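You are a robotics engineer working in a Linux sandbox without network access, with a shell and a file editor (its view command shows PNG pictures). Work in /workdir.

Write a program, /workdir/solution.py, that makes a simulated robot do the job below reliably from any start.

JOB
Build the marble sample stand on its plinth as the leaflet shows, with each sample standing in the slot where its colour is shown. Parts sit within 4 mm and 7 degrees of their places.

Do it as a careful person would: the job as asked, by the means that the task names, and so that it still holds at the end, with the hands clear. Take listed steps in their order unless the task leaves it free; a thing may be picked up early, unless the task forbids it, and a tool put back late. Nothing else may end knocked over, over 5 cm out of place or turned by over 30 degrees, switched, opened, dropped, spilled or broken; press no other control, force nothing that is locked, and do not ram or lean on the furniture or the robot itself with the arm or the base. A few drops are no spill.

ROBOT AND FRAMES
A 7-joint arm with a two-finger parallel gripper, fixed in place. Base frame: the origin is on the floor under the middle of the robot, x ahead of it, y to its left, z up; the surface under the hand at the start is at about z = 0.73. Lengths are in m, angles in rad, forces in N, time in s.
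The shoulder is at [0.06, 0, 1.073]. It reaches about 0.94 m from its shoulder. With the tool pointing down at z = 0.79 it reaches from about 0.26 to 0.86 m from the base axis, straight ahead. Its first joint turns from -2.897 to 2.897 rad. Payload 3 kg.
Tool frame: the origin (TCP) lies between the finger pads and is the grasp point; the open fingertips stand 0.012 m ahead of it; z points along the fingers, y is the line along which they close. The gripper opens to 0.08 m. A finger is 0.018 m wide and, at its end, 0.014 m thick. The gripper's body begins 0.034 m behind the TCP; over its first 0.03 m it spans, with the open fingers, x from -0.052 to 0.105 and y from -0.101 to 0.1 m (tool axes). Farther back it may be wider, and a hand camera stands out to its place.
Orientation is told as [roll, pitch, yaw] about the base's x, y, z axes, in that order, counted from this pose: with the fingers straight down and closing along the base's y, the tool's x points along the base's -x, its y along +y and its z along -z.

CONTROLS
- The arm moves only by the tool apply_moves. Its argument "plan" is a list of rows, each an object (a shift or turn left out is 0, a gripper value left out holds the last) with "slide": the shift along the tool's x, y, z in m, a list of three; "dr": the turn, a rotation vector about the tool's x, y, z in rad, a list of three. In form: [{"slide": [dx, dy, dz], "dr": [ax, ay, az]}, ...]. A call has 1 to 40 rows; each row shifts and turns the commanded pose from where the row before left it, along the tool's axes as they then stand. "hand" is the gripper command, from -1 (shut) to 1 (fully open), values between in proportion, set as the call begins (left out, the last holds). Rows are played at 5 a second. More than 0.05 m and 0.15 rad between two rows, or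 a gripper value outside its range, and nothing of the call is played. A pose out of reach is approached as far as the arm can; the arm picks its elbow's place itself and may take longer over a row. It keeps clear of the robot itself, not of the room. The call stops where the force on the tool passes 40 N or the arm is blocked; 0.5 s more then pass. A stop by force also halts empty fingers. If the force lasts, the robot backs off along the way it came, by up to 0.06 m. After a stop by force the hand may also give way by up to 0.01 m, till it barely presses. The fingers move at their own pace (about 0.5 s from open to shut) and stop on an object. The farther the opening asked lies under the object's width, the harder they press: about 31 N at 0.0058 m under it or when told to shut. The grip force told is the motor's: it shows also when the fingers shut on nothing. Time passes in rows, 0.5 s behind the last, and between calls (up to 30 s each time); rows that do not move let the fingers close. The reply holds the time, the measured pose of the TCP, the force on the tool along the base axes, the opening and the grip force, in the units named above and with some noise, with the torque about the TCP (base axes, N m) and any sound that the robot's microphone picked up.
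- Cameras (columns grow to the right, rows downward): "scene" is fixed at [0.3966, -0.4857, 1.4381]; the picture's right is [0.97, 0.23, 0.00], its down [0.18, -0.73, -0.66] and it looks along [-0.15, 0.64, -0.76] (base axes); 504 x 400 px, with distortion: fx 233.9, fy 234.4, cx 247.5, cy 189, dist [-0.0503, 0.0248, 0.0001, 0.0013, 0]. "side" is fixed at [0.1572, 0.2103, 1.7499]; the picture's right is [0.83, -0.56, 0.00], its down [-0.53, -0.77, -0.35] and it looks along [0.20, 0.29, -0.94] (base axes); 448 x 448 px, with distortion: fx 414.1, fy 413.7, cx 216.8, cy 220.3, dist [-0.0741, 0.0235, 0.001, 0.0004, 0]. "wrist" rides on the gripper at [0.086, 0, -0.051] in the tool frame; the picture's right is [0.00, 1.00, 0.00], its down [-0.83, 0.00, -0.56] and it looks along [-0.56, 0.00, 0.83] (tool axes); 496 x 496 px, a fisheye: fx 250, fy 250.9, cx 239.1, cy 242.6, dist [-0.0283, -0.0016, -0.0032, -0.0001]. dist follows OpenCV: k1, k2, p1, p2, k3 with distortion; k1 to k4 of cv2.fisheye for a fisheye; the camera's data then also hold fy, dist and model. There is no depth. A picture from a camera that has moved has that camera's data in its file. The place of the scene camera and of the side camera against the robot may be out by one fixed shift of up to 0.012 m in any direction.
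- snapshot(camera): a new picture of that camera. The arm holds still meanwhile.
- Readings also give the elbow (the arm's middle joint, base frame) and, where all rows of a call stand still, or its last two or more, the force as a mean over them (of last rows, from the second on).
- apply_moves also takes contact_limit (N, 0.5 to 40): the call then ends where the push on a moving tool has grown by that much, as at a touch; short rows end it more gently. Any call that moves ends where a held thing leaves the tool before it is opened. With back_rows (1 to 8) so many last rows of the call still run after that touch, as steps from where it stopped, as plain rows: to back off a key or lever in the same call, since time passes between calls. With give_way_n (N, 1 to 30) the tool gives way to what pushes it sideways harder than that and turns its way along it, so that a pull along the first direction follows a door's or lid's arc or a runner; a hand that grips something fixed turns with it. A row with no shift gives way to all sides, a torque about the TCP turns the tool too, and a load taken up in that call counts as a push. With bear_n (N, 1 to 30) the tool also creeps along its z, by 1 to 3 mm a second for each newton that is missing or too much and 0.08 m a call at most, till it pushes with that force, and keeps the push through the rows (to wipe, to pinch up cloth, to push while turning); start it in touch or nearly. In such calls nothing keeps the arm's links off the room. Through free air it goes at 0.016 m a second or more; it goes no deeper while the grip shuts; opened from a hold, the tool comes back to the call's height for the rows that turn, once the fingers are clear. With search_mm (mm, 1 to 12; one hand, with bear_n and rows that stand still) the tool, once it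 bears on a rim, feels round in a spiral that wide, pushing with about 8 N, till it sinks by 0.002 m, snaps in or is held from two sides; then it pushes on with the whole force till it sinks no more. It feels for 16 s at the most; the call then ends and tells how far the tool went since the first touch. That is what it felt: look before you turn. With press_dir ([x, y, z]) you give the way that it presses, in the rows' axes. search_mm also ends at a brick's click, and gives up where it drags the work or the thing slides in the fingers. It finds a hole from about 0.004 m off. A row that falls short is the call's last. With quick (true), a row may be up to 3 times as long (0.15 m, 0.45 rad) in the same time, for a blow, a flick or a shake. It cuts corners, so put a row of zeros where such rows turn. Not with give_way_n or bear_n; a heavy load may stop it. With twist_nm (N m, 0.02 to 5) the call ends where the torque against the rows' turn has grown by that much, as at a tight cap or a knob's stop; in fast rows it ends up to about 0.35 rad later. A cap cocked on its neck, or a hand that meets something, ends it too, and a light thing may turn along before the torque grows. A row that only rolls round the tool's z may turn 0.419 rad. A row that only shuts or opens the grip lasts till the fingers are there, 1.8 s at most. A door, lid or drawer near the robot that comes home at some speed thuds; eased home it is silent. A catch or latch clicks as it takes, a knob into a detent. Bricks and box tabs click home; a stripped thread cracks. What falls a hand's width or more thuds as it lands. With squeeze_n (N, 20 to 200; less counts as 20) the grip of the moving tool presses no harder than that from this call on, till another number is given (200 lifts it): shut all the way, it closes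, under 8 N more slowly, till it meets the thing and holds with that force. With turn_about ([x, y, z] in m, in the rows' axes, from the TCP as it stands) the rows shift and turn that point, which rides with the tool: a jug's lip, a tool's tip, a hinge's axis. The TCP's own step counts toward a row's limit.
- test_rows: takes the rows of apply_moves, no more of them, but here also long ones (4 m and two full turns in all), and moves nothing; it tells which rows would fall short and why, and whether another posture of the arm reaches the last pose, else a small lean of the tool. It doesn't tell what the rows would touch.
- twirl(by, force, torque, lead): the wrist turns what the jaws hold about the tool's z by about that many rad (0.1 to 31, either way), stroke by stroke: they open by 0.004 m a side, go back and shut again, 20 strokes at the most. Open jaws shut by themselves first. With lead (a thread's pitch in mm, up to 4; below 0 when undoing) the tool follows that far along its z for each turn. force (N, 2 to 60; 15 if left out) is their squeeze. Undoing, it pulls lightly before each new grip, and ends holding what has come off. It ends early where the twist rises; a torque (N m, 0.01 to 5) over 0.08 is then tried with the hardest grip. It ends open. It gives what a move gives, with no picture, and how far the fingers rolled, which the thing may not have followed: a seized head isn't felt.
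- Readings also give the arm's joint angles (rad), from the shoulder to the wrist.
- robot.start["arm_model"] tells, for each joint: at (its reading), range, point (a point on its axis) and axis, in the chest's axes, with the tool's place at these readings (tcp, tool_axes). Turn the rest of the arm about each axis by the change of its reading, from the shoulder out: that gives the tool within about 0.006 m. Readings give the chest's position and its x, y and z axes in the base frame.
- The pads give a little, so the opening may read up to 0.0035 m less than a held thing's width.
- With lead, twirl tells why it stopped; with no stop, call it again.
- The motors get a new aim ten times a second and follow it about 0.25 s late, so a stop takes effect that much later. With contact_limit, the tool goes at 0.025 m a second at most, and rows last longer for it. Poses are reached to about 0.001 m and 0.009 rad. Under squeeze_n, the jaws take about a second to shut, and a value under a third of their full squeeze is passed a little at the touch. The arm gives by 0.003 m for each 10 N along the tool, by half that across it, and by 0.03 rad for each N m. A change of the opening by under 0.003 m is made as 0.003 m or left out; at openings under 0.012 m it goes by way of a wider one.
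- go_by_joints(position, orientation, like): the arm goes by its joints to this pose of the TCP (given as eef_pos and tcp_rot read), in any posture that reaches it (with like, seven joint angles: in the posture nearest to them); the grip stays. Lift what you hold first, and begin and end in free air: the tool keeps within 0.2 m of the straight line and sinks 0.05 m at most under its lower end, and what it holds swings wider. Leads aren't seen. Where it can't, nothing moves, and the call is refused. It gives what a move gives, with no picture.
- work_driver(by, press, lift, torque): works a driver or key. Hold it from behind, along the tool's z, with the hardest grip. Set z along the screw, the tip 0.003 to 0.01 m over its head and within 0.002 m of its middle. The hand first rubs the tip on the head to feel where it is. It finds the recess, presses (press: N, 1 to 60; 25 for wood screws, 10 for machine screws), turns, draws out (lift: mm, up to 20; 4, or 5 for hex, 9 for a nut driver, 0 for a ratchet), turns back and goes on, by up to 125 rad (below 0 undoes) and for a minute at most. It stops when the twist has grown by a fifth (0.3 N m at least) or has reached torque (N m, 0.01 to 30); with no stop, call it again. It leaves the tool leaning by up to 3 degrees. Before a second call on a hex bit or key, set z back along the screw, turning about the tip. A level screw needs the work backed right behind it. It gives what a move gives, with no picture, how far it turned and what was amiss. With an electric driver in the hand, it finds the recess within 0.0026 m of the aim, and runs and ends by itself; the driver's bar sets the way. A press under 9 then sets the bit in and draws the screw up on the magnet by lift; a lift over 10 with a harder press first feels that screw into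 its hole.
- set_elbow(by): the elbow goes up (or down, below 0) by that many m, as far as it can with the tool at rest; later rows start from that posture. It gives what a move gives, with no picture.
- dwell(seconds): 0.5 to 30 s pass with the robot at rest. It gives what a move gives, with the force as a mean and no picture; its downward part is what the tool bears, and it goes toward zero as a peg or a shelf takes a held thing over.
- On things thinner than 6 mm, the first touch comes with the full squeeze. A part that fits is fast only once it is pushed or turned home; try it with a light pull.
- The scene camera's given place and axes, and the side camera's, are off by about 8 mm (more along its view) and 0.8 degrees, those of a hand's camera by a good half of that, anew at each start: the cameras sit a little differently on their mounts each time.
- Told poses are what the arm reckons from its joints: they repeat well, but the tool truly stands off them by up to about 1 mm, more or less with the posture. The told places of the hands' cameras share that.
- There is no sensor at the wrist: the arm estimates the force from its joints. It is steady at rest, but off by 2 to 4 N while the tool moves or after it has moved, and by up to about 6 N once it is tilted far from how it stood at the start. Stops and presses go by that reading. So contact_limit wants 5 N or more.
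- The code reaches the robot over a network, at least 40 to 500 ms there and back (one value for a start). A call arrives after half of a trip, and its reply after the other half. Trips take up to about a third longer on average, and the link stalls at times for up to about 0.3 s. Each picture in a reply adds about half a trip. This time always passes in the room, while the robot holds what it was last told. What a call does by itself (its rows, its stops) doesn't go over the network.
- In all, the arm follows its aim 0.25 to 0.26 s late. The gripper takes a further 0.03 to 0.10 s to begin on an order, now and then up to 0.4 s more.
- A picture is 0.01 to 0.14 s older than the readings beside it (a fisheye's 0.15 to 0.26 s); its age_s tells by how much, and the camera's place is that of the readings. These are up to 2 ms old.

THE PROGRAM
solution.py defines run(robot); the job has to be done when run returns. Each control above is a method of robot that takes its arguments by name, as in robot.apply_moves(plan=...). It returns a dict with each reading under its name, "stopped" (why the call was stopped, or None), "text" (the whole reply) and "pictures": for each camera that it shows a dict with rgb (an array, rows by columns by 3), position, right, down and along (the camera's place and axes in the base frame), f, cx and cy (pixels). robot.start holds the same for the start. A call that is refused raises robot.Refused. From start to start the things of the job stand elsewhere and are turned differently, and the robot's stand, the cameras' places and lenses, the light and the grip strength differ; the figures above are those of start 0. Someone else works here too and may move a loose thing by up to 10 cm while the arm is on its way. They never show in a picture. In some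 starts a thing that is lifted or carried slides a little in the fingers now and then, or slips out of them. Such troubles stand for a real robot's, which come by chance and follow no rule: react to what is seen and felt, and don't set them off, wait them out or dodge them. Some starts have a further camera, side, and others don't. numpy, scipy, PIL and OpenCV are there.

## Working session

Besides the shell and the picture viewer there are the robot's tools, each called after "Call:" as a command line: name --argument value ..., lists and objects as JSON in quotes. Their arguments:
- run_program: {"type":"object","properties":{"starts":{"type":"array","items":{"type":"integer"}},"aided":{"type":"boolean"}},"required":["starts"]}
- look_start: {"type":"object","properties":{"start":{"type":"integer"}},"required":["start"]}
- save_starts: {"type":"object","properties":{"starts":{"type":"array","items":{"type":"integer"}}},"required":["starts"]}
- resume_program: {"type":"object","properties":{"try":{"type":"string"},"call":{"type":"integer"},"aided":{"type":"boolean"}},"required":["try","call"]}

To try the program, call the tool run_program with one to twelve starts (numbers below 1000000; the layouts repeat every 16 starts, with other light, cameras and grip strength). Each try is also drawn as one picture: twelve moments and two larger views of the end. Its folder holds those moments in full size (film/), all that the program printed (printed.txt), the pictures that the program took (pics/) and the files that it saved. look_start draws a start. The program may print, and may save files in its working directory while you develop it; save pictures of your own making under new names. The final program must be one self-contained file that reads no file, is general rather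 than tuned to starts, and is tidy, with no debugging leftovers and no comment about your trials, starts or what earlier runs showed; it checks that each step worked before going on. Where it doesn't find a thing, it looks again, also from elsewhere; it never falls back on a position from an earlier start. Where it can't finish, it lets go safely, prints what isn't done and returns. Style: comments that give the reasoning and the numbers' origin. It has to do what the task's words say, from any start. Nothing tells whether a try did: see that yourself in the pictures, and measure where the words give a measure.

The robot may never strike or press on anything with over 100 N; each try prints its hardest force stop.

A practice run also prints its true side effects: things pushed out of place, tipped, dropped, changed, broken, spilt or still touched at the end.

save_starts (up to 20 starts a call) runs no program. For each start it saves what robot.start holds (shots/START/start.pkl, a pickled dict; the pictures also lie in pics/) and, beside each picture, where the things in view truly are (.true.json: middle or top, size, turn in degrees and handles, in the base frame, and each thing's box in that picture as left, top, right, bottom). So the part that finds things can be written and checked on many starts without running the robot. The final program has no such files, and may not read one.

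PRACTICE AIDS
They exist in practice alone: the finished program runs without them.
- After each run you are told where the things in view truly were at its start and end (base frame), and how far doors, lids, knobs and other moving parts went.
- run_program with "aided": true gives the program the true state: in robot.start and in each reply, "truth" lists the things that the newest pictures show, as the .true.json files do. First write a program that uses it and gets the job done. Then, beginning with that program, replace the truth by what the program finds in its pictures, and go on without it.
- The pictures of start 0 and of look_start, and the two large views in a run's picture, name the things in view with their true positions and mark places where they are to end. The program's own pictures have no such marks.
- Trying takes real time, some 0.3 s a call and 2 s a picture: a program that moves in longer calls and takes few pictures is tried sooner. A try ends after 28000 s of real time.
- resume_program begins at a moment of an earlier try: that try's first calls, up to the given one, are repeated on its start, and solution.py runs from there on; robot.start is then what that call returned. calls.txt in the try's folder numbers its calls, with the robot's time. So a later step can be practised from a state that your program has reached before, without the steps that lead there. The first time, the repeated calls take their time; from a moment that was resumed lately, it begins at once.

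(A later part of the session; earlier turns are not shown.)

```bash
cd /workdir && cat src/a_geom.py src/b_view.py
```

```text
"""Builds the marble sample stand on its plinth as the leaflet shows.

All is found with the wrist camera: roughly by colour, then closely by fitting the edges of box
models. The colour for each slot is read from the leaflet. The parts go in by the leaflet's steps:
cheeks, rails, header, samples. Each is seen in the fingers together with the stand, lined up,
lowered by feel, and checked in a new picture once it has been let go. A part that has been moved
or has fallen is looked for again, and is set upright on the table first if need be.
"""

from contextlib import suppress
from functools import cache
from itertools import compress, islice

import numpy as np
import cv2
from scipy.optimize import least_squares, linear_sum_assignment
from scipy.spatial.transform import Rotation

# Poses are 4x4 matrices in metres; figures of the parts are written in millimetres.
MM = 1e-3
DEG = np.pi / 180
X, Y, Z = np.eye(3)
HERE = np.eye(4)
RANDOM = np.random.default_rng(0)


class Trouble(Exception):
    """A step did not go as planned."""


def shift(x=0.0, y=0.0, z=0.0):
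    pose = np.eye(4)
    pose[:3, 3] = x, y, z
    return pose


def turn(vector):
    pose = np.eye(4)
    pose[:3, :3] = Rotation.from_rotvec(vector).as_matrix()
    return pose


def step(six):
    """The pose made of a shift and a rotation vector."""
    return shift(*six[:3]) @ turn(six[3:])


def as_six(pose):
    return np.r_[pose[:3, 3], Rotation.from_matrix(pose[:3, :3]).as_rotvec()]


def inv(pose):
    out = np.eye(4)
    out[:3, :3] = pose[:3, :3].T
    out[:3, 3] = -pose[:3, :3].T @ pose[:3, 3]
    return out


def apply(pose, points):
    return points @ pose[:3, :3].T + pose[:3, 3]


def raised(pose, height):
    return shift(z=height) @ pose


def level(pose):
    """The same pose with its z axis upright."""
    return shift(*pose[:3, 3]) @ turn(Z * heading(pose))


def wrap(angle):
    return (angle + np.pi) % (2 * np.pi) - np.pi


def bearing_of(vector):
    return np.arctan2(vector[1], vector[0])


def heading(pose):
    return bearing_of(pose[:, 0])


def spread(low, high, spacing):
    """The middles of equal pieces of an interval that are no longer than spacing."""
    n = max(1, int(np.ceil((high - low) / spacing)))
    return low + (np.arange(n) + 0.5) * (high - low) / n


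def all_round(degrees, spacing):
    return np.arange(0, degrees, spacing) * DEG


def lattice(*axes):
    return np.stack(np.meshgrid(*axes, indexing="ij"), -1).reshape(-1, len(axes))


def skin(boxes, spacing):
    """Points all over the surfaces of boxes, corners and edges included."""
    out = []
    for box in boxes:
        points = lattice(*[np.linspace(a, b, int(np.ceil((b - a) / spacing)) + 1) for a, b in box])
        out.append(points[(np.isclose(points, box[:, 0]) | np.isclose(points, box[:, 1])).any(1)])
    return np.vstack(out)


def distance(boxes, points):
    """Signed distance of each point from the nearest of the boxes."""
    off = np.abs(points[:, None] - boxes.mean(2)) - 0.5 * (boxes[..., 1] - boxes[..., 0])
    return (np.linalg.norm(np.maximum(off, 0), axis=2) + np.minimum(off.max(2), 0)).min(1)


def entry(boxes, eye, rays, margin=0.0):
    """At how many times its length each ray from the eye enters the boxes, grown by margin."""
    rays = np.where(np.abs(rays) < 1e-9, 1e-9, rays)[:, None]
    a, b = (boxes[..., 0] - margin - eye) / rays, (boxes[..., 1] + margin - eye) / rays
    enter, leave = np.minimum(a, b).max(2), np.maximum(a, b).min(2)
    return np.where((enter < leave) & (leave > 0), enter, np.inf).min(1)


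def hidden(boxes, eye, points, margin):
    return entry(boxes, eye, points - eye, margin) < 1


def boxes_mm(rows):
    return np.array(rows, float).reshape(-1, 3, 2) * MM


class Shape:
    """Boxes (x0, x1, y0, y1, z0, z1 in mm) less cut-outs, with the edges that a picture shows."""

    def __init__(self, solids, cuts=(), piece=6 * MM, rounding=0.3 * MM):
        self.solids, self.cuts, self.rounding = boxes_mm(solids), boxes_mm(cuts), rounding
        self.bounds = np.c_[self.solids[..., 0].min(0), self.solids[..., 1].max(0)]
        self.centre, self.corners = self.bounds.mean(1), lattice(*self.bounds)
        self.skin = skin(self.solids, 6 * MM)
        self.core = skin(self.solids + np.array([2 * MM, -2 * MM]), 8 * MM)
        planes = [np.unique(np.r_[self.solids, self.cuts][:, a].round(6)) for a in range(3)]
        cells = lattice(*[0.5 * (p[1:] + p[:-1]) for p in planes])
        full = distance(self.solids, cells) < 0
        if len(self.cuts):
            full &= distance(self.cuts, cells) > 0
        full = np.pad(full.reshape([len(p) - 1 for p in planes]), 1)
        # An outer edge runs where just one of the four cells round a grid line is solid. Short
        # edges get four pieces too: they alone tell where a part is along its length.
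        pieces = []
        for a, b, c in ((0, 1, 2), (1, 2, 0), (2, 0, 1)):
            grid = full.transpose(a, b, c)
            for j, k in np.ndindex(len(planes[b]), len(planes[c])):
                four = grid[:, j:j + 2, k:k + 2].reshape(-1, 4)
                kind = np.where(four.sum(1) == 1, four.argmax(1), -1)
                ends = np.flatnonzero(np.diff(kind))
                for first, last in zip(ends[:-1], ends[1:]):
                    if kind[last] < 0:
                        continue
                    e = np.eye(3)
                    low, high = planes[a][first] + MM, planes[a][last] - MM
                    middles = spread(low, high, np.clip((high - low) / 3.9, MM, piece))
                    for m in middles:
                        pieces.append((m * e[a] + planes[b][j] * e[b] + planes[c][k] * e[c],
                                       e[a] * (high - low) / len(middles),
                                       e[b] * (1 - 2 * (kind[last] // 2)),
                                       e[c] * (1 - 2 * (kind[last] % 2))))
        pieces = np.array(pieces)
        self.middle, self.run, self.faces = pieces[:, 0], pieces[:, 1], pieces[:, 2:]
        # The rim of a cut-out is told apart, since the dark side of it is known.
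        self.rim = (distance(self.cuts, self.middle) < 1e-6 if len(self.cuts)
                    else np.zeros(len(pieces), bool))


def centred(x, y, half_x, half_y, z0, z1):
    return x - half_x, x + half_x, y - half_y, y + half_y, z0, z1


# The kit, as measured in close pictures. In each part's frame x runs to the right, y to the
# back and z up, as the part stands in the finished stand. Every joint has 1.5 mm of play.
PITCH = 62          # from one sample slot to the next
CHEEK_X, CHEEK_Y = 104, 20      # the plinth's long slots
FRONT_Y = -58       # the plinth's row of sample slots
CHEEK_DEPTH, SAMPLE_DEPTH = 16, 12      # of their slots
SEATS = ((-32, 40), (14, 82))   # y and floor of the rail seats in a cheek, each 12 deep
FORK = (46, 156)    # y and floor of the fork in a cheek's post
RAIL_NOTCH, HEADER_NOTCH = 6, 12        # depth of the notches by which they straddle the cheeks

# Plinth, rail and the two holders have their origin in the middle of their top.
PLINTH = Shape([centred(0, 0, 125, 88, -22, 0)],
               [centred(s * CHEEK_X, CHEEK_Y, 6.75, 56.75, -CHEEK_DEPTH, 0) for s in (-1, 1)]
               + [centred(k * PITCH, FRONT_Y, 25.75, 6.75, -SAMPLE_DEPTH, 0) for k in (-1, 0, 1)])
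RAIL = Shape([centred(0, 0, 120, 14, -24, 0)],
             [centred(k * PITCH, 0, 25.75, 6.75, -SAMPLE_DEPTH, 0) for k in (-1, 0, 1)]
             + [centred(s * CHEEK_X, 0, 6.75, 14, -24, RAIL_NOTCH - 24) for s in (-1, 1)])
RACK = Shape([centred(0, 0, 130, 105, -18, 0)], piece=10 * MM)
CHEEK_HOLDER = Shape([centred(0, 0, 60, 70, -24, 0)],
                     [centred(x, 0, 6.75, 56.75, -18, 0) for x in (-33, 33)], piece=8 * MM)
# Cheek, header and sample have theirs in the middle of their foot.
CHEEK = Shape([(-6, 6) + yz for yz in (
    (-56, 56, 0, 40), (-56, -46.75, 0, 52), (-17.25, 56, 0, 52), (-8.5, 56, 0, 82),
    (-8.5, -0.75, 0, 94), (28.75, 56, 0, 94), (36, 56, 0, 156), (36, 42.25, 0, 174),
    (49.75, 56, 0, 174))])
HEADER = Shape([centred(0, 0, 120, 3, 0, 46)],
               [centred(s * CHEEK_X, 0, 6.75, 3, 0, HEADER_NOTCH) for s in (-1, 1)])
SAMPLE = Shape([centred(0, 0, 25, 6, 0, 50)], piece=4 * MM, rounding=1.2 * MM)
# The leaflet is an A3 sheet; its origin is the middle of its lower edge, and z runs up the sheet.
LEAFLET = Shape([(-210, 210, 0, 2, 0, 297)], piece=15 * MM)
LEAFLET_LEAN = 30 * DEG

# Where the parts stand in their holders as they are delivered.
CHEEKS_HELD = [shift(x * MM, 0, -18 * MM) for x in (-33, 33)]
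SAMPLES_HELD = [shift(x * MM, y * MM, -12 * MM) for y in (-85, -30, 25) for x in (-82, 0, 82)]
HEADER_HELD = shift(0, 85 * MM, -12 * MM)

# The hand in the tool frame: the body in three tiers, a housing on one side, the camera's stalk
# and the camera on the other.
HAND_BODY = boxes_mm([(-19, 19, -102, 102, -55, -35), (-24, 24, -104, 104, -80, -55),
                      (-32, 32, -104, 104, -130, -80), (-53, -19, -15, 15, -90, -46),
                      (-48, 48, -48, 48, -230, -130)])
HAND_CAMERA = boxes_mm([(25, 80, -7, 7, -102, -68), (72, 104, -15, 15, -92, -49),
                        (104, 117, -15, 15, -92, -58)])
DOWN = np.diag([-1.0, 1.0, -1.0, 1.0])      # the tool's axes at zero roll, pitch and yaw
# The wrist camera's nominal place in the tool frame (its axes: right, down, along).
MOUNT = shift(0.0862, 0, -0.0511) @ turn(-Y * 34.26 * DEG) @ turn(Z * 90 * DEG)


def fingers(opening):
    """The boxes of both fingers: the tip, the slanting shank in two steps, and the carriage."""
    w = opening / MM / 2
    one = [(-9, 9, w, w + 15, -9, 12), (-10, 10, w + 4, w + 21, -19, -9),
           (-11, 11, w + 6, w + 27, -26, -19), (-11, 11, w + 4, w + 27, -37, -26)]
    return boxes_mm(one + [(a, b, -d, -c, e, f) for a, b, c, d, e, f in one])


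class View:
    """One picture of the wrist camera, with the hand's pose and opening when it was taken."""

    def __init__(self, picture, opening, mount_error, mount=MOUNT):
        told = np.eye(4)
        u, _, vt = np.linalg.svd(np.c_[picture["right"], picture["down"], picture["along"]])
        told[:3, :3], told[:3, 3] = u @ vt, picture["position"]
        self.told, self.hand_boxes = told, np.r_[HAND_BODY[:3], fingers(opening)]
        self.hand = told @ inv(mount)
        self.camera = told @ mount_error
        self.focal = np.array([picture["f"], picture.get("fy", picture["f"])])
        self.centre = np.array([picture["cx"], picture["cy"]])
        self.dist = np.asarray(picture["dist"], float)
        self.rgb = np.asarray(picture["rgb"], np.float32)
        # The lens blurs light, not pixel values, so edges lie true only with the gamma undone.
        self.light = (self.rgb / 255) ** 2.2

    def bent(self, angle):
        """OpenCV's fisheye model: how many focal lengths off the centre a ray's picture lies."""
        a2, k = angle * angle, self.dist
        return angle * (1 + a2 * (k[0] + a2 * (k[1] + a2 * (k[2] + a2 * k[3]))))

    def pixels(self, points):
        local = apply(inv(self.camera), points)
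        radius = np.hypot(local[..., 0], local[..., 1]) + 1e-12
        bent = self.bent(np.minimum(np.arctan2(radius, local[..., 2]), 1.5))
        return local[..., :2] * (bent / radius)[..., None] * self.focal + self.centre

    def rays(self, pixels):
        """The directions in which pixels look."""
        flat, angles = (pixels - self.centre) / self.focal, np.linspace(0, 1.3, 200)
        radius = np.linalg.norm(flat, axis=1) + 1e-12
        angle = np.interp(radius, self.bent(angles), angles)
        local = np.c_[flat * (np.sin(angle) / radius)[:, None], np.cos(angle)]
        return local @ self.camera[:3, :3].T

    def inside(self, pixels, border=6):
        """Whether pixels lie in the picture and in the lens's circle (1.02 focal lengths)."""
        size = np.array(self.rgb.shape[1::-1]) - 1
        return ((np.linalg.norm(pixels - self.centre, axis=-1) < 1.02 * self.focal[0] - border)
                & (pixels > border).all(-1) & (pixels < size - border).all(-1))

    def open_to(self, points, things=(), margin=1.2 * MM):
        """Whether points can be seen past the hand and past things, given as (shape, pose)."""
        seen = self.inside(self.pixels(points))
        for boxes, pose in [(self.hand_boxes, self.hand)] + [(s.solids, p) for s, p in things]:
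            if seen.any():
                back = inv(pose)
                eye = apply(back, self.camera[:3, 3])
                seen[seen] = ~hidden(boxes, eye, apply(back, points[seen]), margin)
        return seen


def sample_image(image, pixels, smooth=cv2.INTER_LINEAR):
    flat = pixels.reshape(-1, 2).astype(np.float32)
    count = len(flat)
    # remap wants a map of under 32767 rows and columns.
    flat = np.pad(flat, ((0, 1024 - count % 1024), (0, 0))).reshape(-1, 1024, 2)
    out = cv2.remap(image, flat, None, smooth, borderMode=cv2.BORDER_REPLICATE)
    return out.reshape((-1,) + image.shape[2:])[:count].reshape(pixels.shape[:-1] + image.shape[2:])
```

```bash
cd /workdir && cat src/c_fit.py src/d_find.py
```

```text
TINT = 0.3      # how far shade and reflected light change a thing's tint


def log_light(light):
    """Contrast is a ratio, so that it doesn't depend on the lamps; 0.006 stands for the grain."""
    return np.log(light.clip(0) + 0.006)


def tint_of(logs):
    return logs - logs.mean(-1, keepdims=True)


class Edges:
    """The edge pieces of posed shapes that a view should show, and the edges found beside each."""

    PEAKS = 6       # candidates kept for each piece

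    def __init__(self, view, parts, others, reach, tint=None):
        eye, columns = view.camera[:3, 3], []
        for k, (shape, pose) in enumerate(parts):
            local_eye = apply(inv(pose), eye)
            toward = np.einsum("nfk,nk->nf", shape.faces, local_eye - shape.middle)
            facing = toward > 0
            keep = facing.any(1) & ~hidden(shape.solids, local_eye, shape.middle, -0.2 * MM)
            keep[keep] = view.open_to(apply(pose, shape.middle[keep]),
                                      list(parts[:k]) + list(parts[k + 1:]) + list(others))
            # Across the rim of a slot in a top face, the slot's side is the darker one.
            out = shape.faces.sum(1)
            dark = (out - Z) * (shape.rim & (out[:, 2] > 0))[:, None]
            # Edges are rounded: an outline is where the ray grazes that, a crease is its middle.
            shares = np.where(facing.all(1, keepdims=True), 1, np.abs(toward[:, ::-1]))
            shares /= np.linalg.norm(shares, axis=1, keepdims=True)
            inset = (shares[..., None] * shape.faces).sum(1) - out
            middle = shape.middle + shape.rounding * inset
            columns.append([apply(pose, middle[keep]), np.abs(shape.run[keep]).argmax(1)]
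                           + [v[keep] @ pose[:3, :3].T for v in (shape.run, dark, out)])
        middle, way, run, dark, out = map(np.concatenate, zip(*columns))
        along = view.pixels(middle + run / 2) - view.pixels(middle - run / 2)
        length = np.linalg.norm(along, axis=1)
        keep = length > 0.5
        self.view, self.points, self.way = view, middle[keep], way[keep]
        self.weight = np.minimum(length[keep] / 6, 1)
        self.pixels, along = view.pixels(self.points), along[keep]
        self.normal = np.c_[-along[:, 1], along[:, 0]] / length[keep, None]
        sides = [np.sign(((view.pixels(self.points + v[keep] * MM) - self.pixels)
                          * self.normal).sum(1)) for v in (dark, out)]
        self.find_peaks(along, *sides, reach, tint)

    def find_peaks(self, along, dark_side, out_side, reach, tint):
        offsets = np.arange(-np.ceil(reach) - 6, np.ceil(reach) + 6.01, 0.5)
        spots = (self.pixels[:, None, None] + offsets[:, None, None] * self.normal[:, None, None]
                 + spread(-0.5, 0.5, 0.25)[:, None] * along[:, None, None])
        light = sample_image(self.view.light, spots, cv2.INTER_CUBIC).mean(2)
        logs = log_light(light)

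        def at(profile, px):
            return profile[:, 12 + int(2 * px):][:, :len(offsets) - 24]

        before, here, after = (np.linalg.norm(at(light, px + 1) - at(light, px - 1), axis=2)
                               for px in (-0.5, 0, 0.5))
        # A parabola through three slopes gives the steepest place to a fraction of a pixel.
        bend = np.minimum(before - 2 * here + after, -1e-9)
        place = offsets[12:-12] + 0.25 * (before - after) / bend
        jump = at(logs, 1.5) - at(logs, -1.5)
        contrast = jump.mean(2) ** 2 + 4 * (tint_of(jump) ** 2).sum(2)
        quality = (here > before) * (here >= after) * contrast / (contrast + 0.3 ** 2)
        quality *= jump.mean(2) * dark_side[:, None] <= 0
        quality *= self.view.inside(at(spots, 0)[:, :, 0], 3)
        if tint is not None:
            # An edge of the thing itself has its tint on the inner side, if need be past a gleam.
            inner = [np.where(out_side[:, None, None] > 0, at(logs, -px), at(logs, px))
                     for px in (3, 6)]
            unlike = np.linalg.norm(tint_of(np.array(inner)) - tint, axis=3).min(0)
            quality /= 1 + (unlike / TINT) ** 4
        best = np.argsort(-quality, axis=1)[:, :self.PEAKS]
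        self.quality = np.take_along_axis(quality, best, 1)
        self.place = np.where(self.quality > 0, np.take_along_axis(place, best, 1), 0)

    def offsets(self, move):
        """How far across itself each piece goes in the picture if the shapes move (px)."""
        return ((self.view.pixels(apply(move, self.points)) - self.pixels) * self.normal).sum(1)

    def slopes(self, frame):
        """The same for each of the six small shifts and turns of frame."""
        moves = [frame @ step(six) @ inv(frame) for six in 1e-5 * np.eye(6)]
        return np.stack([self.offsets(move) for move in moves], 1) / 1e-5


def agreement(place, quality, offsets, width):
    """For each piece, how well its best candidate matches the offset, and where that one lies."""
    miss = place - offsets[:, None]
    match = quality / (1 + (miss / width) ** 2) ** 2
    best = match.argmax(1)[:, None]
    return np.take_along_axis(match, best, 1)[:, 0], np.take_along_axis(miss, best, 1)[:, 0]


def merit_of(found, sought):
    """The share of edges found. A rail that has moved along itself still shows all its long edges,
    so half of the merit goes by the weakest of a shape's three directions."""
    shares = [found[way] / sought[way] for way in range(3) if sought[way] >= 3.5]
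    return (found.sum(0) / max(sought.sum(), 10) + np.min(shares or [0], 0)) / 2


class Fit:
    """Moves posed shapes, as one body, until their edges lie on those in the views.

    sigma says how far the body may be off, as shifts along and turns about the axes of frame.
    span gives the same as ranges (three of them at most) that are first tried out on a grid
    round start. The result is `move`, to be put before the poses, and `merit`, from 0 to 1.
    """

    NOISE = 0.6     # px for each piece: twice the scatter, as neighbouring pieces err alike

    def __init__(self, views, parts, frame, sigma, others=(), span=None, start=(0,) * 6, tint=None):
        self.views, self.parts, self.others, self.frame = views, parts, others, frame
        self.sigma, self.tint = np.maximum(sigma, 1e-7), tint
        self.six = np.array(start, float)
        if span is not None:
            self.search(np.asarray(span, float))
        for widths in ((2.5, 1.8, 1.3), (1.0, 0.8, 0.8)):
            self.refine(widths)
        self.pose = self.move @ frame

    @property
    def move(self):
        return step(as_six(self.frame @ step(self.six) @ inv(self.frame)))

    def measure(self, reach):
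        parts = [(shape, self.move @ pose) for shape, pose in self.parts]
        self.edges = [Edges(view, parts, self.others, reach, self.tint) for view in self.views]
        self.way = np.concatenate([edges.way for edges in self.edges])
        slopes = [edges.slopes(self.move @ self.frame) for edges in self.edges]
        return [np.concatenate(rows) for rows in (
            slopes, [e.place for e in self.edges], [e.quality for e in self.edges],
            [e.weight for e in self.edges])]

    def search(self, span):
        travel = np.abs(self.measure(1)[0]) * span
        ways = [travel[self.way == way] for way in range(3) if (self.way == way).sum() >= 4]
        if not ways:
            return
        # The grid is as fine as 1.2 px for most pieces of each direction, but has 25 steps a side
        # at most.
        travel = np.max([np.percentile(way, 75, axis=0) for way in ways], 0)
        reach = min(max(np.percentile(way.sum(1), 75) for way in ways) + 2, 45)
        counts = np.minimum(np.ceil(travel / 1.2), 12).astype(int)
        grid = lattice(*[np.linspace(-s, s, 2 * n + 1) if n else [0] for s, n in zip(span, counts)])
        width = max(1.2, (travel / np.maximum(counts, 1)).max())
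        slopes, place, quality, weight = self.measure(reach)
        bins = np.arange(-np.ceil(reach), np.ceil(reach) + 0.01, 0.5)
        misses = place[:, None] - bins[:, None]
        table = (quality[:, None] / (1 + (misses / width) ** 2) ** 2).max(2)
        table[:, [0, -1]] = 0
        found = np.zeros((3, len(grid)))
        for row, slope, share, way in zip(table, slopes, weight, self.way):
            bin_of = np.rint((grid @ slope - bins[0]) * 2).astype(int).clip(0, len(bins) - 1)
            found[way] += share * row[bin_of]
        score = merit_of(found, np.bincount(self.way, weight, 3))
        # Among equally good matches the one nearest to the guess wins.
        score *= 1 - 0.04 * ((grid / np.maximum(span, 1e-9)) ** 2).sum(1)
        self.six = as_six(step(self.six) @ step(grid[score.argmax()]))

    def refine(self, widths):
        slopes, place, quality, weight = self.measure(2 * widths[0] + 1)
        change, prior = np.zeros(6), np.diag(self.sigma ** -2.0)
        for width in np.repeat(widths, 2):
            match, miss = agreement(place, quality, slopes @ change, width)
            pull = slopes.T * (match * weight / self.NOISE ** 2)
            self.cover = np.linalg.inv(pull @ slopes + prior)
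            change += self.cover @ (pull @ miss - prior @ (self.six + change))
        self.six = as_six(step(self.six) @ step(change))
        match = agreement(place, quality, slopes @ change, 1.5)[0]
        sought, found = np.bincount(self.way, weight, 3), np.bincount(self.way, match * weight, 3)
        self.count, self.support = sought.sum(), found.sum() / max(sought.sum(), 10)
        self.merit = merit_of(found, sought)


def loose(across, up, tilt, yaw):
    """A sigma or span in mm and degrees, for a frame whose z points up."""
    return np.array([across * MM, across * MM, up * MM, tilt * DEG, tilt * DEG, yaw * DEG])


def best_fit(fits):
    return max(fits, key=lambda fit: fit.merit)


def tones(rgb):
    """Colour as red and blue against green, and lightness, all as logarithms."""
    logs = np.log(np.asarray(rgb, np.float32) + 8)
    return np.stack([logs[..., 0] - logs[..., 1], logs[..., 2] - logs[..., 1], logs.mean(-1)], -1)


def tones_at(view, points):
    """The tones of points against the table's in the same picture, which cancels the light."""
    return tones(sample_image(view.rgb, view.pixels(points))) - view.table


def table_tone(view, middle):
    """The commonest tone of the table within 0.3 m of a point on it."""
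    offsets = lattice(spread(-0.3, 0.3, 0.012), spread(-0.3, 0.3, 0.012), [0.0])
    points = middle + offsets[np.linalg.norm(offsets, axis=1) < 0.3]
    points = points[view.open_to(points)]
    if len(points) < 50:
        return np.median(tones(view.rgb)[100:-100, 100:-100].reshape(-1, 3), 0)
    seen = tones(sample_image(view.rgb, view.pixels(points)))
    scaled = seen / (0.03, 0.03, 0.2)
    near = ((scaled[::4, None] - scaled) ** 2).sum(2) < 1
    return np.median(seen[near[near.sum(1).argmax()]], 0)


def like(tone, scatter):
    """A test of how well tones match one material, from 0 to 1."""
    return lambda seen: 1 / (1 + ((((seen - tone) / scatter) ** 2).sum(-1) / 4) ** 2)


# The kit's materials. Shade changes lightness much and colour little, hence the scatters.
GREEN_STONE = like((-0.26, 0.13, -0.2), (0.04, 0.04, 0.3))
PALE_WOOD = like((0.10, -0.24, 0.05), (0.04, 0.06, 0.25))
DARK_WOOD = like((0.19, -0.16, -0.9), (0.07, 0.07, 0.3))
GREEN_PAINT = like((-0.32, 0.03, -0.6), (0.07, 0.06, 0.3))
PAPER = like((-0.07, 0.03, 0.5), (0.06, 0.07, 0.22))
BARE = like((0.0, -0.04, -0.25), (0.04, 0.07, 0.3))     # the table and the holders


def anything(seen):
    """The test for what has all colours: the leaflet's pictures."""
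    return np.ones(seen.shape[:-1])


def candidates(views, middle, radius, probes, yaws, count):
    """The best poses on a level for a pattern of colours, as (score, pose), best first.

    Each probe is (points in the thing's frame, test, weight). The pattern is tried every 5 mm
    within radius of middle, whose height it keeps, and at each of the yaws.
    """
    cell = 5 * MM
    half = int(max(np.linalg.norm(p[:, :2], axis=1).max() for p, _, _ in probes) / cell) + 2
    n = int(radius / cell) + half
    axis = np.arange(-n, n + 1) * cell
    floor = middle + lattice(axis, axis, [0.0])
    layers = []
    for points, test, weight in probes:
        for height in np.unique(points[:, 2]):
            spots = floor + height * Z
            total, sight = np.zeros(len(spots)), np.full(len(spots), 1e-6)
            for view in views:
                share = view.open_to(spots) / ((spots - view.camera[:3, 3]) ** 2).sum(1) ** 2
                total += share * test(tones_at(view, spots))
                sight += share
            layers.append(((total / sight).reshape(len(axis), -1).astype(np.float32),
                           points[points[:, 2] == height], weight / len(points)))
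    best, best_yaw = np.full((len(axis),) * 2, -np.inf), np.zeros((len(axis),) * 2)
    for yaw in yaws:
        score = 0
        for image, points, weight in layers:
            kernel = np.zeros((2 * half + 1,) * 2, np.float32)
            at = np.rint(apply(turn(Z * yaw), points)[:, :2] / cell).astype(int) + half
            np.add.at(kernel, tuple(at.T), weight)
            score = score + cv2.filter2D(image, -1, kernel, borderType=cv2.BORDER_CONSTANT)
        best_yaw[score > best] = yaw
        best = np.maximum(best, score)
    best, best_yaw = best.ravel(), best_yaw.ravel()
    best[np.linalg.norm(floor - middle, axis=1) > radius] = -np.inf
    found = []
    while len(found) < count and best.max() > 0.05:
        k = best.argmax()
        found.append((best[k], shift(*floor[k]) @ turn(Z * best_yaw[k])))
        best[np.linalg.norm(floor - floor[k], axis=1) < 0.03] = -np.inf
    return found


def patch(half_x, half_y, z):
    return lattice(spread(-half_x, half_x, 5), spread(-half_y, half_y, 5), [z]) * MM


def repeated(points, poses):
    return np.vstack([apply(pose, points) for pose in poses]).round(4)


def placed(body, pose):
    """A body, a list of (shape, pose in the body's frame), put at a pose."""
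    return [(shape, pose @ inner) for shape, inner in body]


def pattern(body, test):
    """Probes for a body of one material: points inside it show that, and points round it don't."""
    points = np.vstack([apply(pose, shape.skin) for shape, pose in body])
    low, high = points.min(0), points.max(0)
    grid = lattice(*[spread(low[k] - 0.025, high[k] + 0.025, 5 * MM) for k in (0, 1)],
                   np.linspace(low[2], high[2], 5)[[1, 3]])
    away = np.min([distance(shape.solids, apply(inv(pose), grid)) for shape, pose in body], 0)
    return [(grid[away < 0], test, 1), (grid[(away > 12 * MM) & (away < 22 * MM)], test, -0.8)]


def covered(seen):
    return 1 - BARE(seen)


# A full rack: nine spots that are not bare wood, with bare lanes between and round them.
LANES = [shift(x * MM, -30 * MM, -12 * MM) for x in (-121, -41, 41, 121)]
RACK_PATTERN = [(repeated(patch(20, 3, 47), SAMPLES_HELD), covered, 1),
                (repeated(patch(115, 2, 35), [HEADER_HELD]), covered, 0.3),
                (repeated(patch(5, 70, 35), LANES), covered, -1.3)]
# The leaflet's blank margins and the blank band under its upper pictures, with no paper in front.
SHEET = turn(-X * LEAFLET_LEAN)
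LEAFLET_PATTERN = [
    (repeated(lattice(spread(-205, 205, 8), [0], [8, 152]) * MM, [SHEET]), PAPER, 0.6),
    (repeated(lattice([-203, 203], [0], [40, 80, 120]) * MM, [SHEET]), PAPER, 0.4),
    (repeated(lattice([-222, 222], [0], [8, 40]) * MM, [SHEET]), PAPER, -0.3),
    (patch(200, 5, 0) - 14 * MM * Y, PAPER, -0.7)]
FULL_RACK = [(RACK, HERE), (HEADER, HEADER_HELD)] + [(SAMPLE, pose) for pose in SAMPLES_HELD]
FULL_HOLDER = [(CHEEK_HOLDER, HERE)] + [(CHEEK, pose) for pose in CHEEKS_HELD]


def find(views, body, probes, middle, radius, yaws, others=(), count=5):
    """Looks for a body on a level, by colour and then by edges. Gives the fits, best first."""
    fits = []
    for score, pose in candidates(views, middle, radius, probes, yaws, count):
        # Far views blur and near ones differ by the mount's error, so the two nearest are used.
        near = [v for v in views if v.open_to(apply(pose, patch(60, 60, 0))).mean() > 0.6]
        near = sorted(near, key=lambda v: np.linalg.norm(v.camera[:3, 3] - pose[:3, 3]))[:2]
        if near:
            # Colour tells least about a long thing's place along itself.
            fit = best_fit(Fit(near, placed(body, pose), pose, loose(30, 2, 0.01, 10), others,
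                               loose(12, 0, 0, 7), (x * MM, 0, 0, 0, 0, 0)) for x in (0, -20, 20))
            fit.score = score
            fits.append(fit)
    return sorted(fits, key=lambda fit: -fit.merit - 0.3 * fit.score)


class Clues:
    """What each pixel of a view says of a lost part, by its colour and by the edge that it is on.

    The colour clue goes up to 1 where a pixel has the part's colour, and down to -1 where it has
    that of the known thing there. The edge clue is the squared gradient as a complex number, so
    that both sides of an edge agree and the veins of the marble cancel out.
    """

    BLURS = (4, 2, 1)       # px

    def __init__(self, view, part, things, table):
        self.view, self.eye, size = view, view.camera[:3, 3], view.rgb.shape[:2]
        pixels = lattice(*map(np.arange, size))[:, ::-1]
        self.rays, seen = view.rays(pixels), (tones(view.rgb) - view.table).reshape(-1, 3)
        depth, known = (table - self.eye[2]) / np.minimum(self.rays[:, 2], -1e-6), BARE(seen)
        for boxes, pose, looks in ([(view.hand_boxes, view.hand, anything)]
                                   + [(t.shape.solids, t.pose, t.looks) for t in things]):
            reached = entry(boxes, apply(inv(pose), self.eye), self.rays @ pose[:3, :3], MM)
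            nearer = reached < depth
            depth[nearer], known[nearer] = reached[nearer], looks(seen[nearer])
        self.depth = (depth * view.inside(pixels)).reshape(size)
        own = part.looks(seen).reshape(size)
        # A stretch of its colour that is much larger than the part is the floor or the wall.
        length = np.ptp(part.shape.bounds, axis=1).max() / 0.33 * view.focal[0]
        wide = cv2.blur(own, (int(2.5 * length),) * 2)
        self.sign = (own - np.maximum(known.reshape(size), wide).clip(0.2)) * (self.depth > 0)

        logs = cv2.GaussianBlur(log_light(view.light), (0, 0), 0.6)
        rows, columns = np.gradient(np.dstack([logs.mean(2), 2 * tint_of(logs)]), axis=(0, 1))
        square = ((columns + 1j * rows) ** 2).sum(2)
        # Strong and faint edges count alike, but only those beside the part's colour count.
        square *= (cv2.dilate(cv2.blur(self.sign, (3, 3)), np.ones((9, 9))).clip(0.05, 0.5)
                   / (cv2.GaussianBlur(np.abs(square), (0, 0), 2) + 0.06 ** 2))
        self.colours = {px: cv2.GaussianBlur(self.sign, (0, 0), px) for px in self.BLURS}
        self.edges = {px: px * cv2.GaussianBlur(np.dstack([square.real, square.imag]), (0, 0), px)
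                      @ (1, 1j) for px in self.BLURS}

    def read(self, image, points):
        """An image's values at the pixels of points. Those behind a known thing say nothing."""
        column, row = np.moveaxis(np.rint(self.view.pixels(points)).astype(int), -1, 0)
        where = row.clip(0, len(image) - 1), column.clip(0, len(image[0]) - 1)
        away = np.linalg.norm(points - self.eye, axis=-1)
        return image[where] * (away < self.depth[where] + 2 * MM)

    def colour(self, points, blur=1):
        return self.read(self.colours[blur], points)

    def edge(self, middles, runs, blur):
        """How many pixels of edge there are along straight pieces."""
        along = self.view.pixels(middles + runs / 2) - self.view.pixels(middles - runs / 2)
        along, square = along @ (1, 1j), self.read(self.edges[blur], middles)
        return -(square * along.conj() ** 2).real / (abs(along) + 1e-6)

    def pointing(self, heights):
        """Points at the given heights, on the rays of pixels that speak for the part."""
        odds = self.sign.clip(1e-3).ravel().astype(float) ** 3
        rays = self.rays[RANDOM.choice(len(odds), len(heights), p=odds / odds.sum())]
        return self.eye + rays * ((heights - self.eye[2]) / np.minimum(rays[:, 2], -0.1))[:, None]


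class Hunt:
    """Tries out many poses of a lost part at once, as turns and places of its centre."""

    def __init__(self, clues, shape, middle, radius):
        self.clues, self.shape, self.middle, self.radius = clues, shape, middle, radius
        points = RANDOM.uniform(*shape.bounds.T, (1000, 3))
        points = points[distance(shape.solids, points) < 0] - shape.centre
        self.volume = np.ptp(shape.bounds, axis=1).prod() * len(points) / 1000
        self.points, self.scatter = points[:100], np.cov(points.T)
        self.pieces = RANDOM.permutation(len(shape.middle))[:120]

    def score(self, turns, places, blur):
        """The part's colour over its outlines plus its edges, 8 square pixels counting as one."""
        shape, back, total = self.shape, turns.transpose(0, 2, 1), 0
        points = self.points @ back + places[:, None]
        middles, faces = shape.middle[self.pieces] - shape.centre, shape.faces[self.pieces]
        runs = shape.run[self.pieces] @ back
        for clue in self.clues:
            eye = np.einsum("nk,nkj->nj", clue.eye - places, turns)
            # Its outline's area is about its volume over its depth along the line of sight.
            scaled = eye @ np.linalg.inv(12 * self.scatter)
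            depth = np.sqrt((eye * eye).sum(1) / (scaled * eye).sum(1))
            colour = (clue.colour(points, blur) / ((points - clue.eye) ** 2).sum(2)).mean(1)
            total += colour * self.volume / depth * clue.view.focal[0] ** 2 / 8
            facing = (faces @ eye.T > (faces * middles[:, None]).sum(2, keepdims=True)).any(1).T
            edges = clue.edge(middles @ back + places[:, None], runs, blur)
            total += (edges * facing).mean(1) * len(shape.middle)
        return np.where(np.linalg.norm(places - self.middle, axis=1) < self.radius, total, -np.inf)

    def guess(self, rest, count):
        """Poses near a way of resting, on the table or on something up to 25 mm high."""
        turns = (Rotation.from_rotvec(Z * RANDOM.uniform(0, 2 * np.pi, (count, 1)))
                 * Rotation.from_rotvec(RANDOM.laplace(0, 7 * DEG, (count, 3)))).as_matrix()
        turns = turns @ rest[:3, :3]
        spots = (turns @ RANDOM.choice(self.points, count)[..., None])[..., 0]
        heights = (self.middle[2] + apply(rest, self.shape.centre)[2] + spots[:, 2]
                   + RANDOM.uniform(-20 * MM, 30 * MM, count).clip(0))
        shares = np.array_split(heights, len(self.clues))
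        return turns, np.vstack(list(map(Clues.pointing, self.clues, shares))) - spots

    def improve(self, turns, places, size, blur, tries=12):
        """Jolts each pose about one of its points, by about size at its ends; keeps the best."""
        count = len(turns)
        turns, places = np.repeat(turns, tries, 0), np.repeat(places, tries, 0)
        jolts = RANDOM.laplace(0, size, (len(turns), 6))
        jolts[::tries] = 0
        arms = 2 * np.sqrt(self.scatter.trace() - self.scatter.diagonal())
        turned = turns @ Rotation.from_rotvec(jolts[:, 3:] / arms).as_matrix()
        pivots = RANDOM.choice(self.points, len(turns))[..., None]
        places = places + jolts[:, :3] / 2 + ((turns - turned) @ pivots)[..., 0]
        scores = self.score(turned, places, blur)
        best = scores.reshape(count, tries).argmax(1) + tries * np.arange(count)
        return turned[best], places[best], scores[best]

    @staticmethod
    def select(turns, places, scores, count):
        """The best poses that differ from one another."""
        scores, kept = scores.copy(), []
        while len(kept) < count and scores.max() > -np.inf:
            kept.append(scores.argmax())
            scores[(np.linalg.norm(places - places[kept[-1]], axis=1) < 5 * MM)
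                   & (np.abs(turns - turns[kept[-1]]).max((1, 2)) < 0.2)] = -np.inf
        return turns[kept], places[kept]

    def poses(self, rests):
        """The likeliest poses, best first: ever fewer of them are improved by ever finer steps."""
        guesses = [self.guess(rest, 6000 // len(rests)) for rest in rests]
        turns, places = map(np.concatenate, zip(*guesses))
        scores = self.score(turns, places, 4)
        for count, size, blur in ((80, 5, 4), (50, 3, 4), (40, 2.5, 2), (25, 1.5, 2), (15, 1, 1)):
            turns, places = self.select(turns, places, scores, count)
            if not len(turns):
                return []
            for _ in range(10):
                turns, places, scores = self.improve(turns, places, size * MM, blur)
        turns, places = self.select(turns, places, scores, 8)
        return [step(np.r_[place, vector]) @ shift(*-self.shape.centre)
                for place, vector in zip(places, Rotation.from_matrix(turns).as_rotvec())]


def calibrate(views, plinth):
    """Finds how far the camera sits off its told place: then all views agree where the plinth is.

    It may be off by 20 mm, so that at first some views take wrong edges. Later rounds mend that.
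    """
    def misfit(x):
        # Told poses are good to about 0.5 mm and 0.2 degrees, and the mount to 5 or 8 mm and 0.5.
        where = level(plinth) @ step(np.r_[x[6:9], 0, 0, x[9]])
        rows = [as_six(inv(where) @ told @ step(x[:6]) @ local) / loose(0.5, 0.5, 0.25, 0.12)
                for told, local in seen]
        return np.r_[np.ravel(rows), x[:6] / loose(5, 8, 0.5, 0.5)]

    sigma = loose(10, 10, 1.5, 3)
    for span in (24, 12, 4):
        seen = []
        for view in views:
            fit = Fit([view], [(PLINTH, plinth)], plinth, sigma, span=loose(span, 0, 0, 2))
            fit = Fit([view], [(PLINTH, fit.pose)], fit.pose, sigma)
            if fit.support > 0.6 and fit.count > 60:
                seen.append((view.told, inv(view.camera) @ fit.pose))
        if not seen:
            break
        x = least_squares(misfit, np.zeros(10), x_scale=1e-3, loss="soft_l1").x
        note("calib", len(seen), six(step(x[:6])), plinth[:3, 3] * 1000, np.sqrt(np.mean(misfit(x) ** 2)))
        plinth = level(plinth) @ step(np.r_[x[6:9], 0, 0, x[9]])
        for view in views:
            view.camera = view.told @ step(x[:6])
    if len(seen) < 4:
        raise Trouble("the plinth shows in too few pictures")
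    return step(x[:6]), plinth


# Where the leaflet's picture of the finished stand shows the samples' faces (mm across and up the
# sheet): front, middle and back row, each from left to right.
SHOWN = [(-32, 43), (-7, 40), (18, 37), (-27, 67), (-2, 64), (23, 62), (-22, 90), (3, 88), (29, 85)]
SWATCH = lattice(spread(-6, 6, 2), [0], spread(-5, 5, 2)) * MM
SAMPLE_TOP = patch(21, 3, 50)


def colour_at(views, points, others=()):
    """The median tone of some points, from the nearest view that shows them."""
    for view in sorted(views, key=lambda v: np.linalg.norm(v.camera[:3, 3] - points[0])):
        seen = view.open_to(points, others)
        if seen.mean() > 0.7:
            return np.median(tones_at(view, points[seen]), 0)
    raise Trouble("a colour can't be seen")


def match_colours(shown, found):
    """Which of the found colours each shown one is, and by how much any swap would be worse."""
    # Print and stone are lit differently, so each set is counted from its own mean.
    shown, found = [(c - np.mean(c, 0)) * (1, 1, 0.6) for c in (shown, found)]
    cost = ((shown[:, None] - found) ** 2).sum(2)
    order = linear_sum_assignment(cost)[1]
    cost = cost[:, order]
    swap = cost + cost.T - cost.diagonal() - cost.diagonal()[:, None]
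    return order, swap[np.triu_indices(len(order), 1)].min()
```

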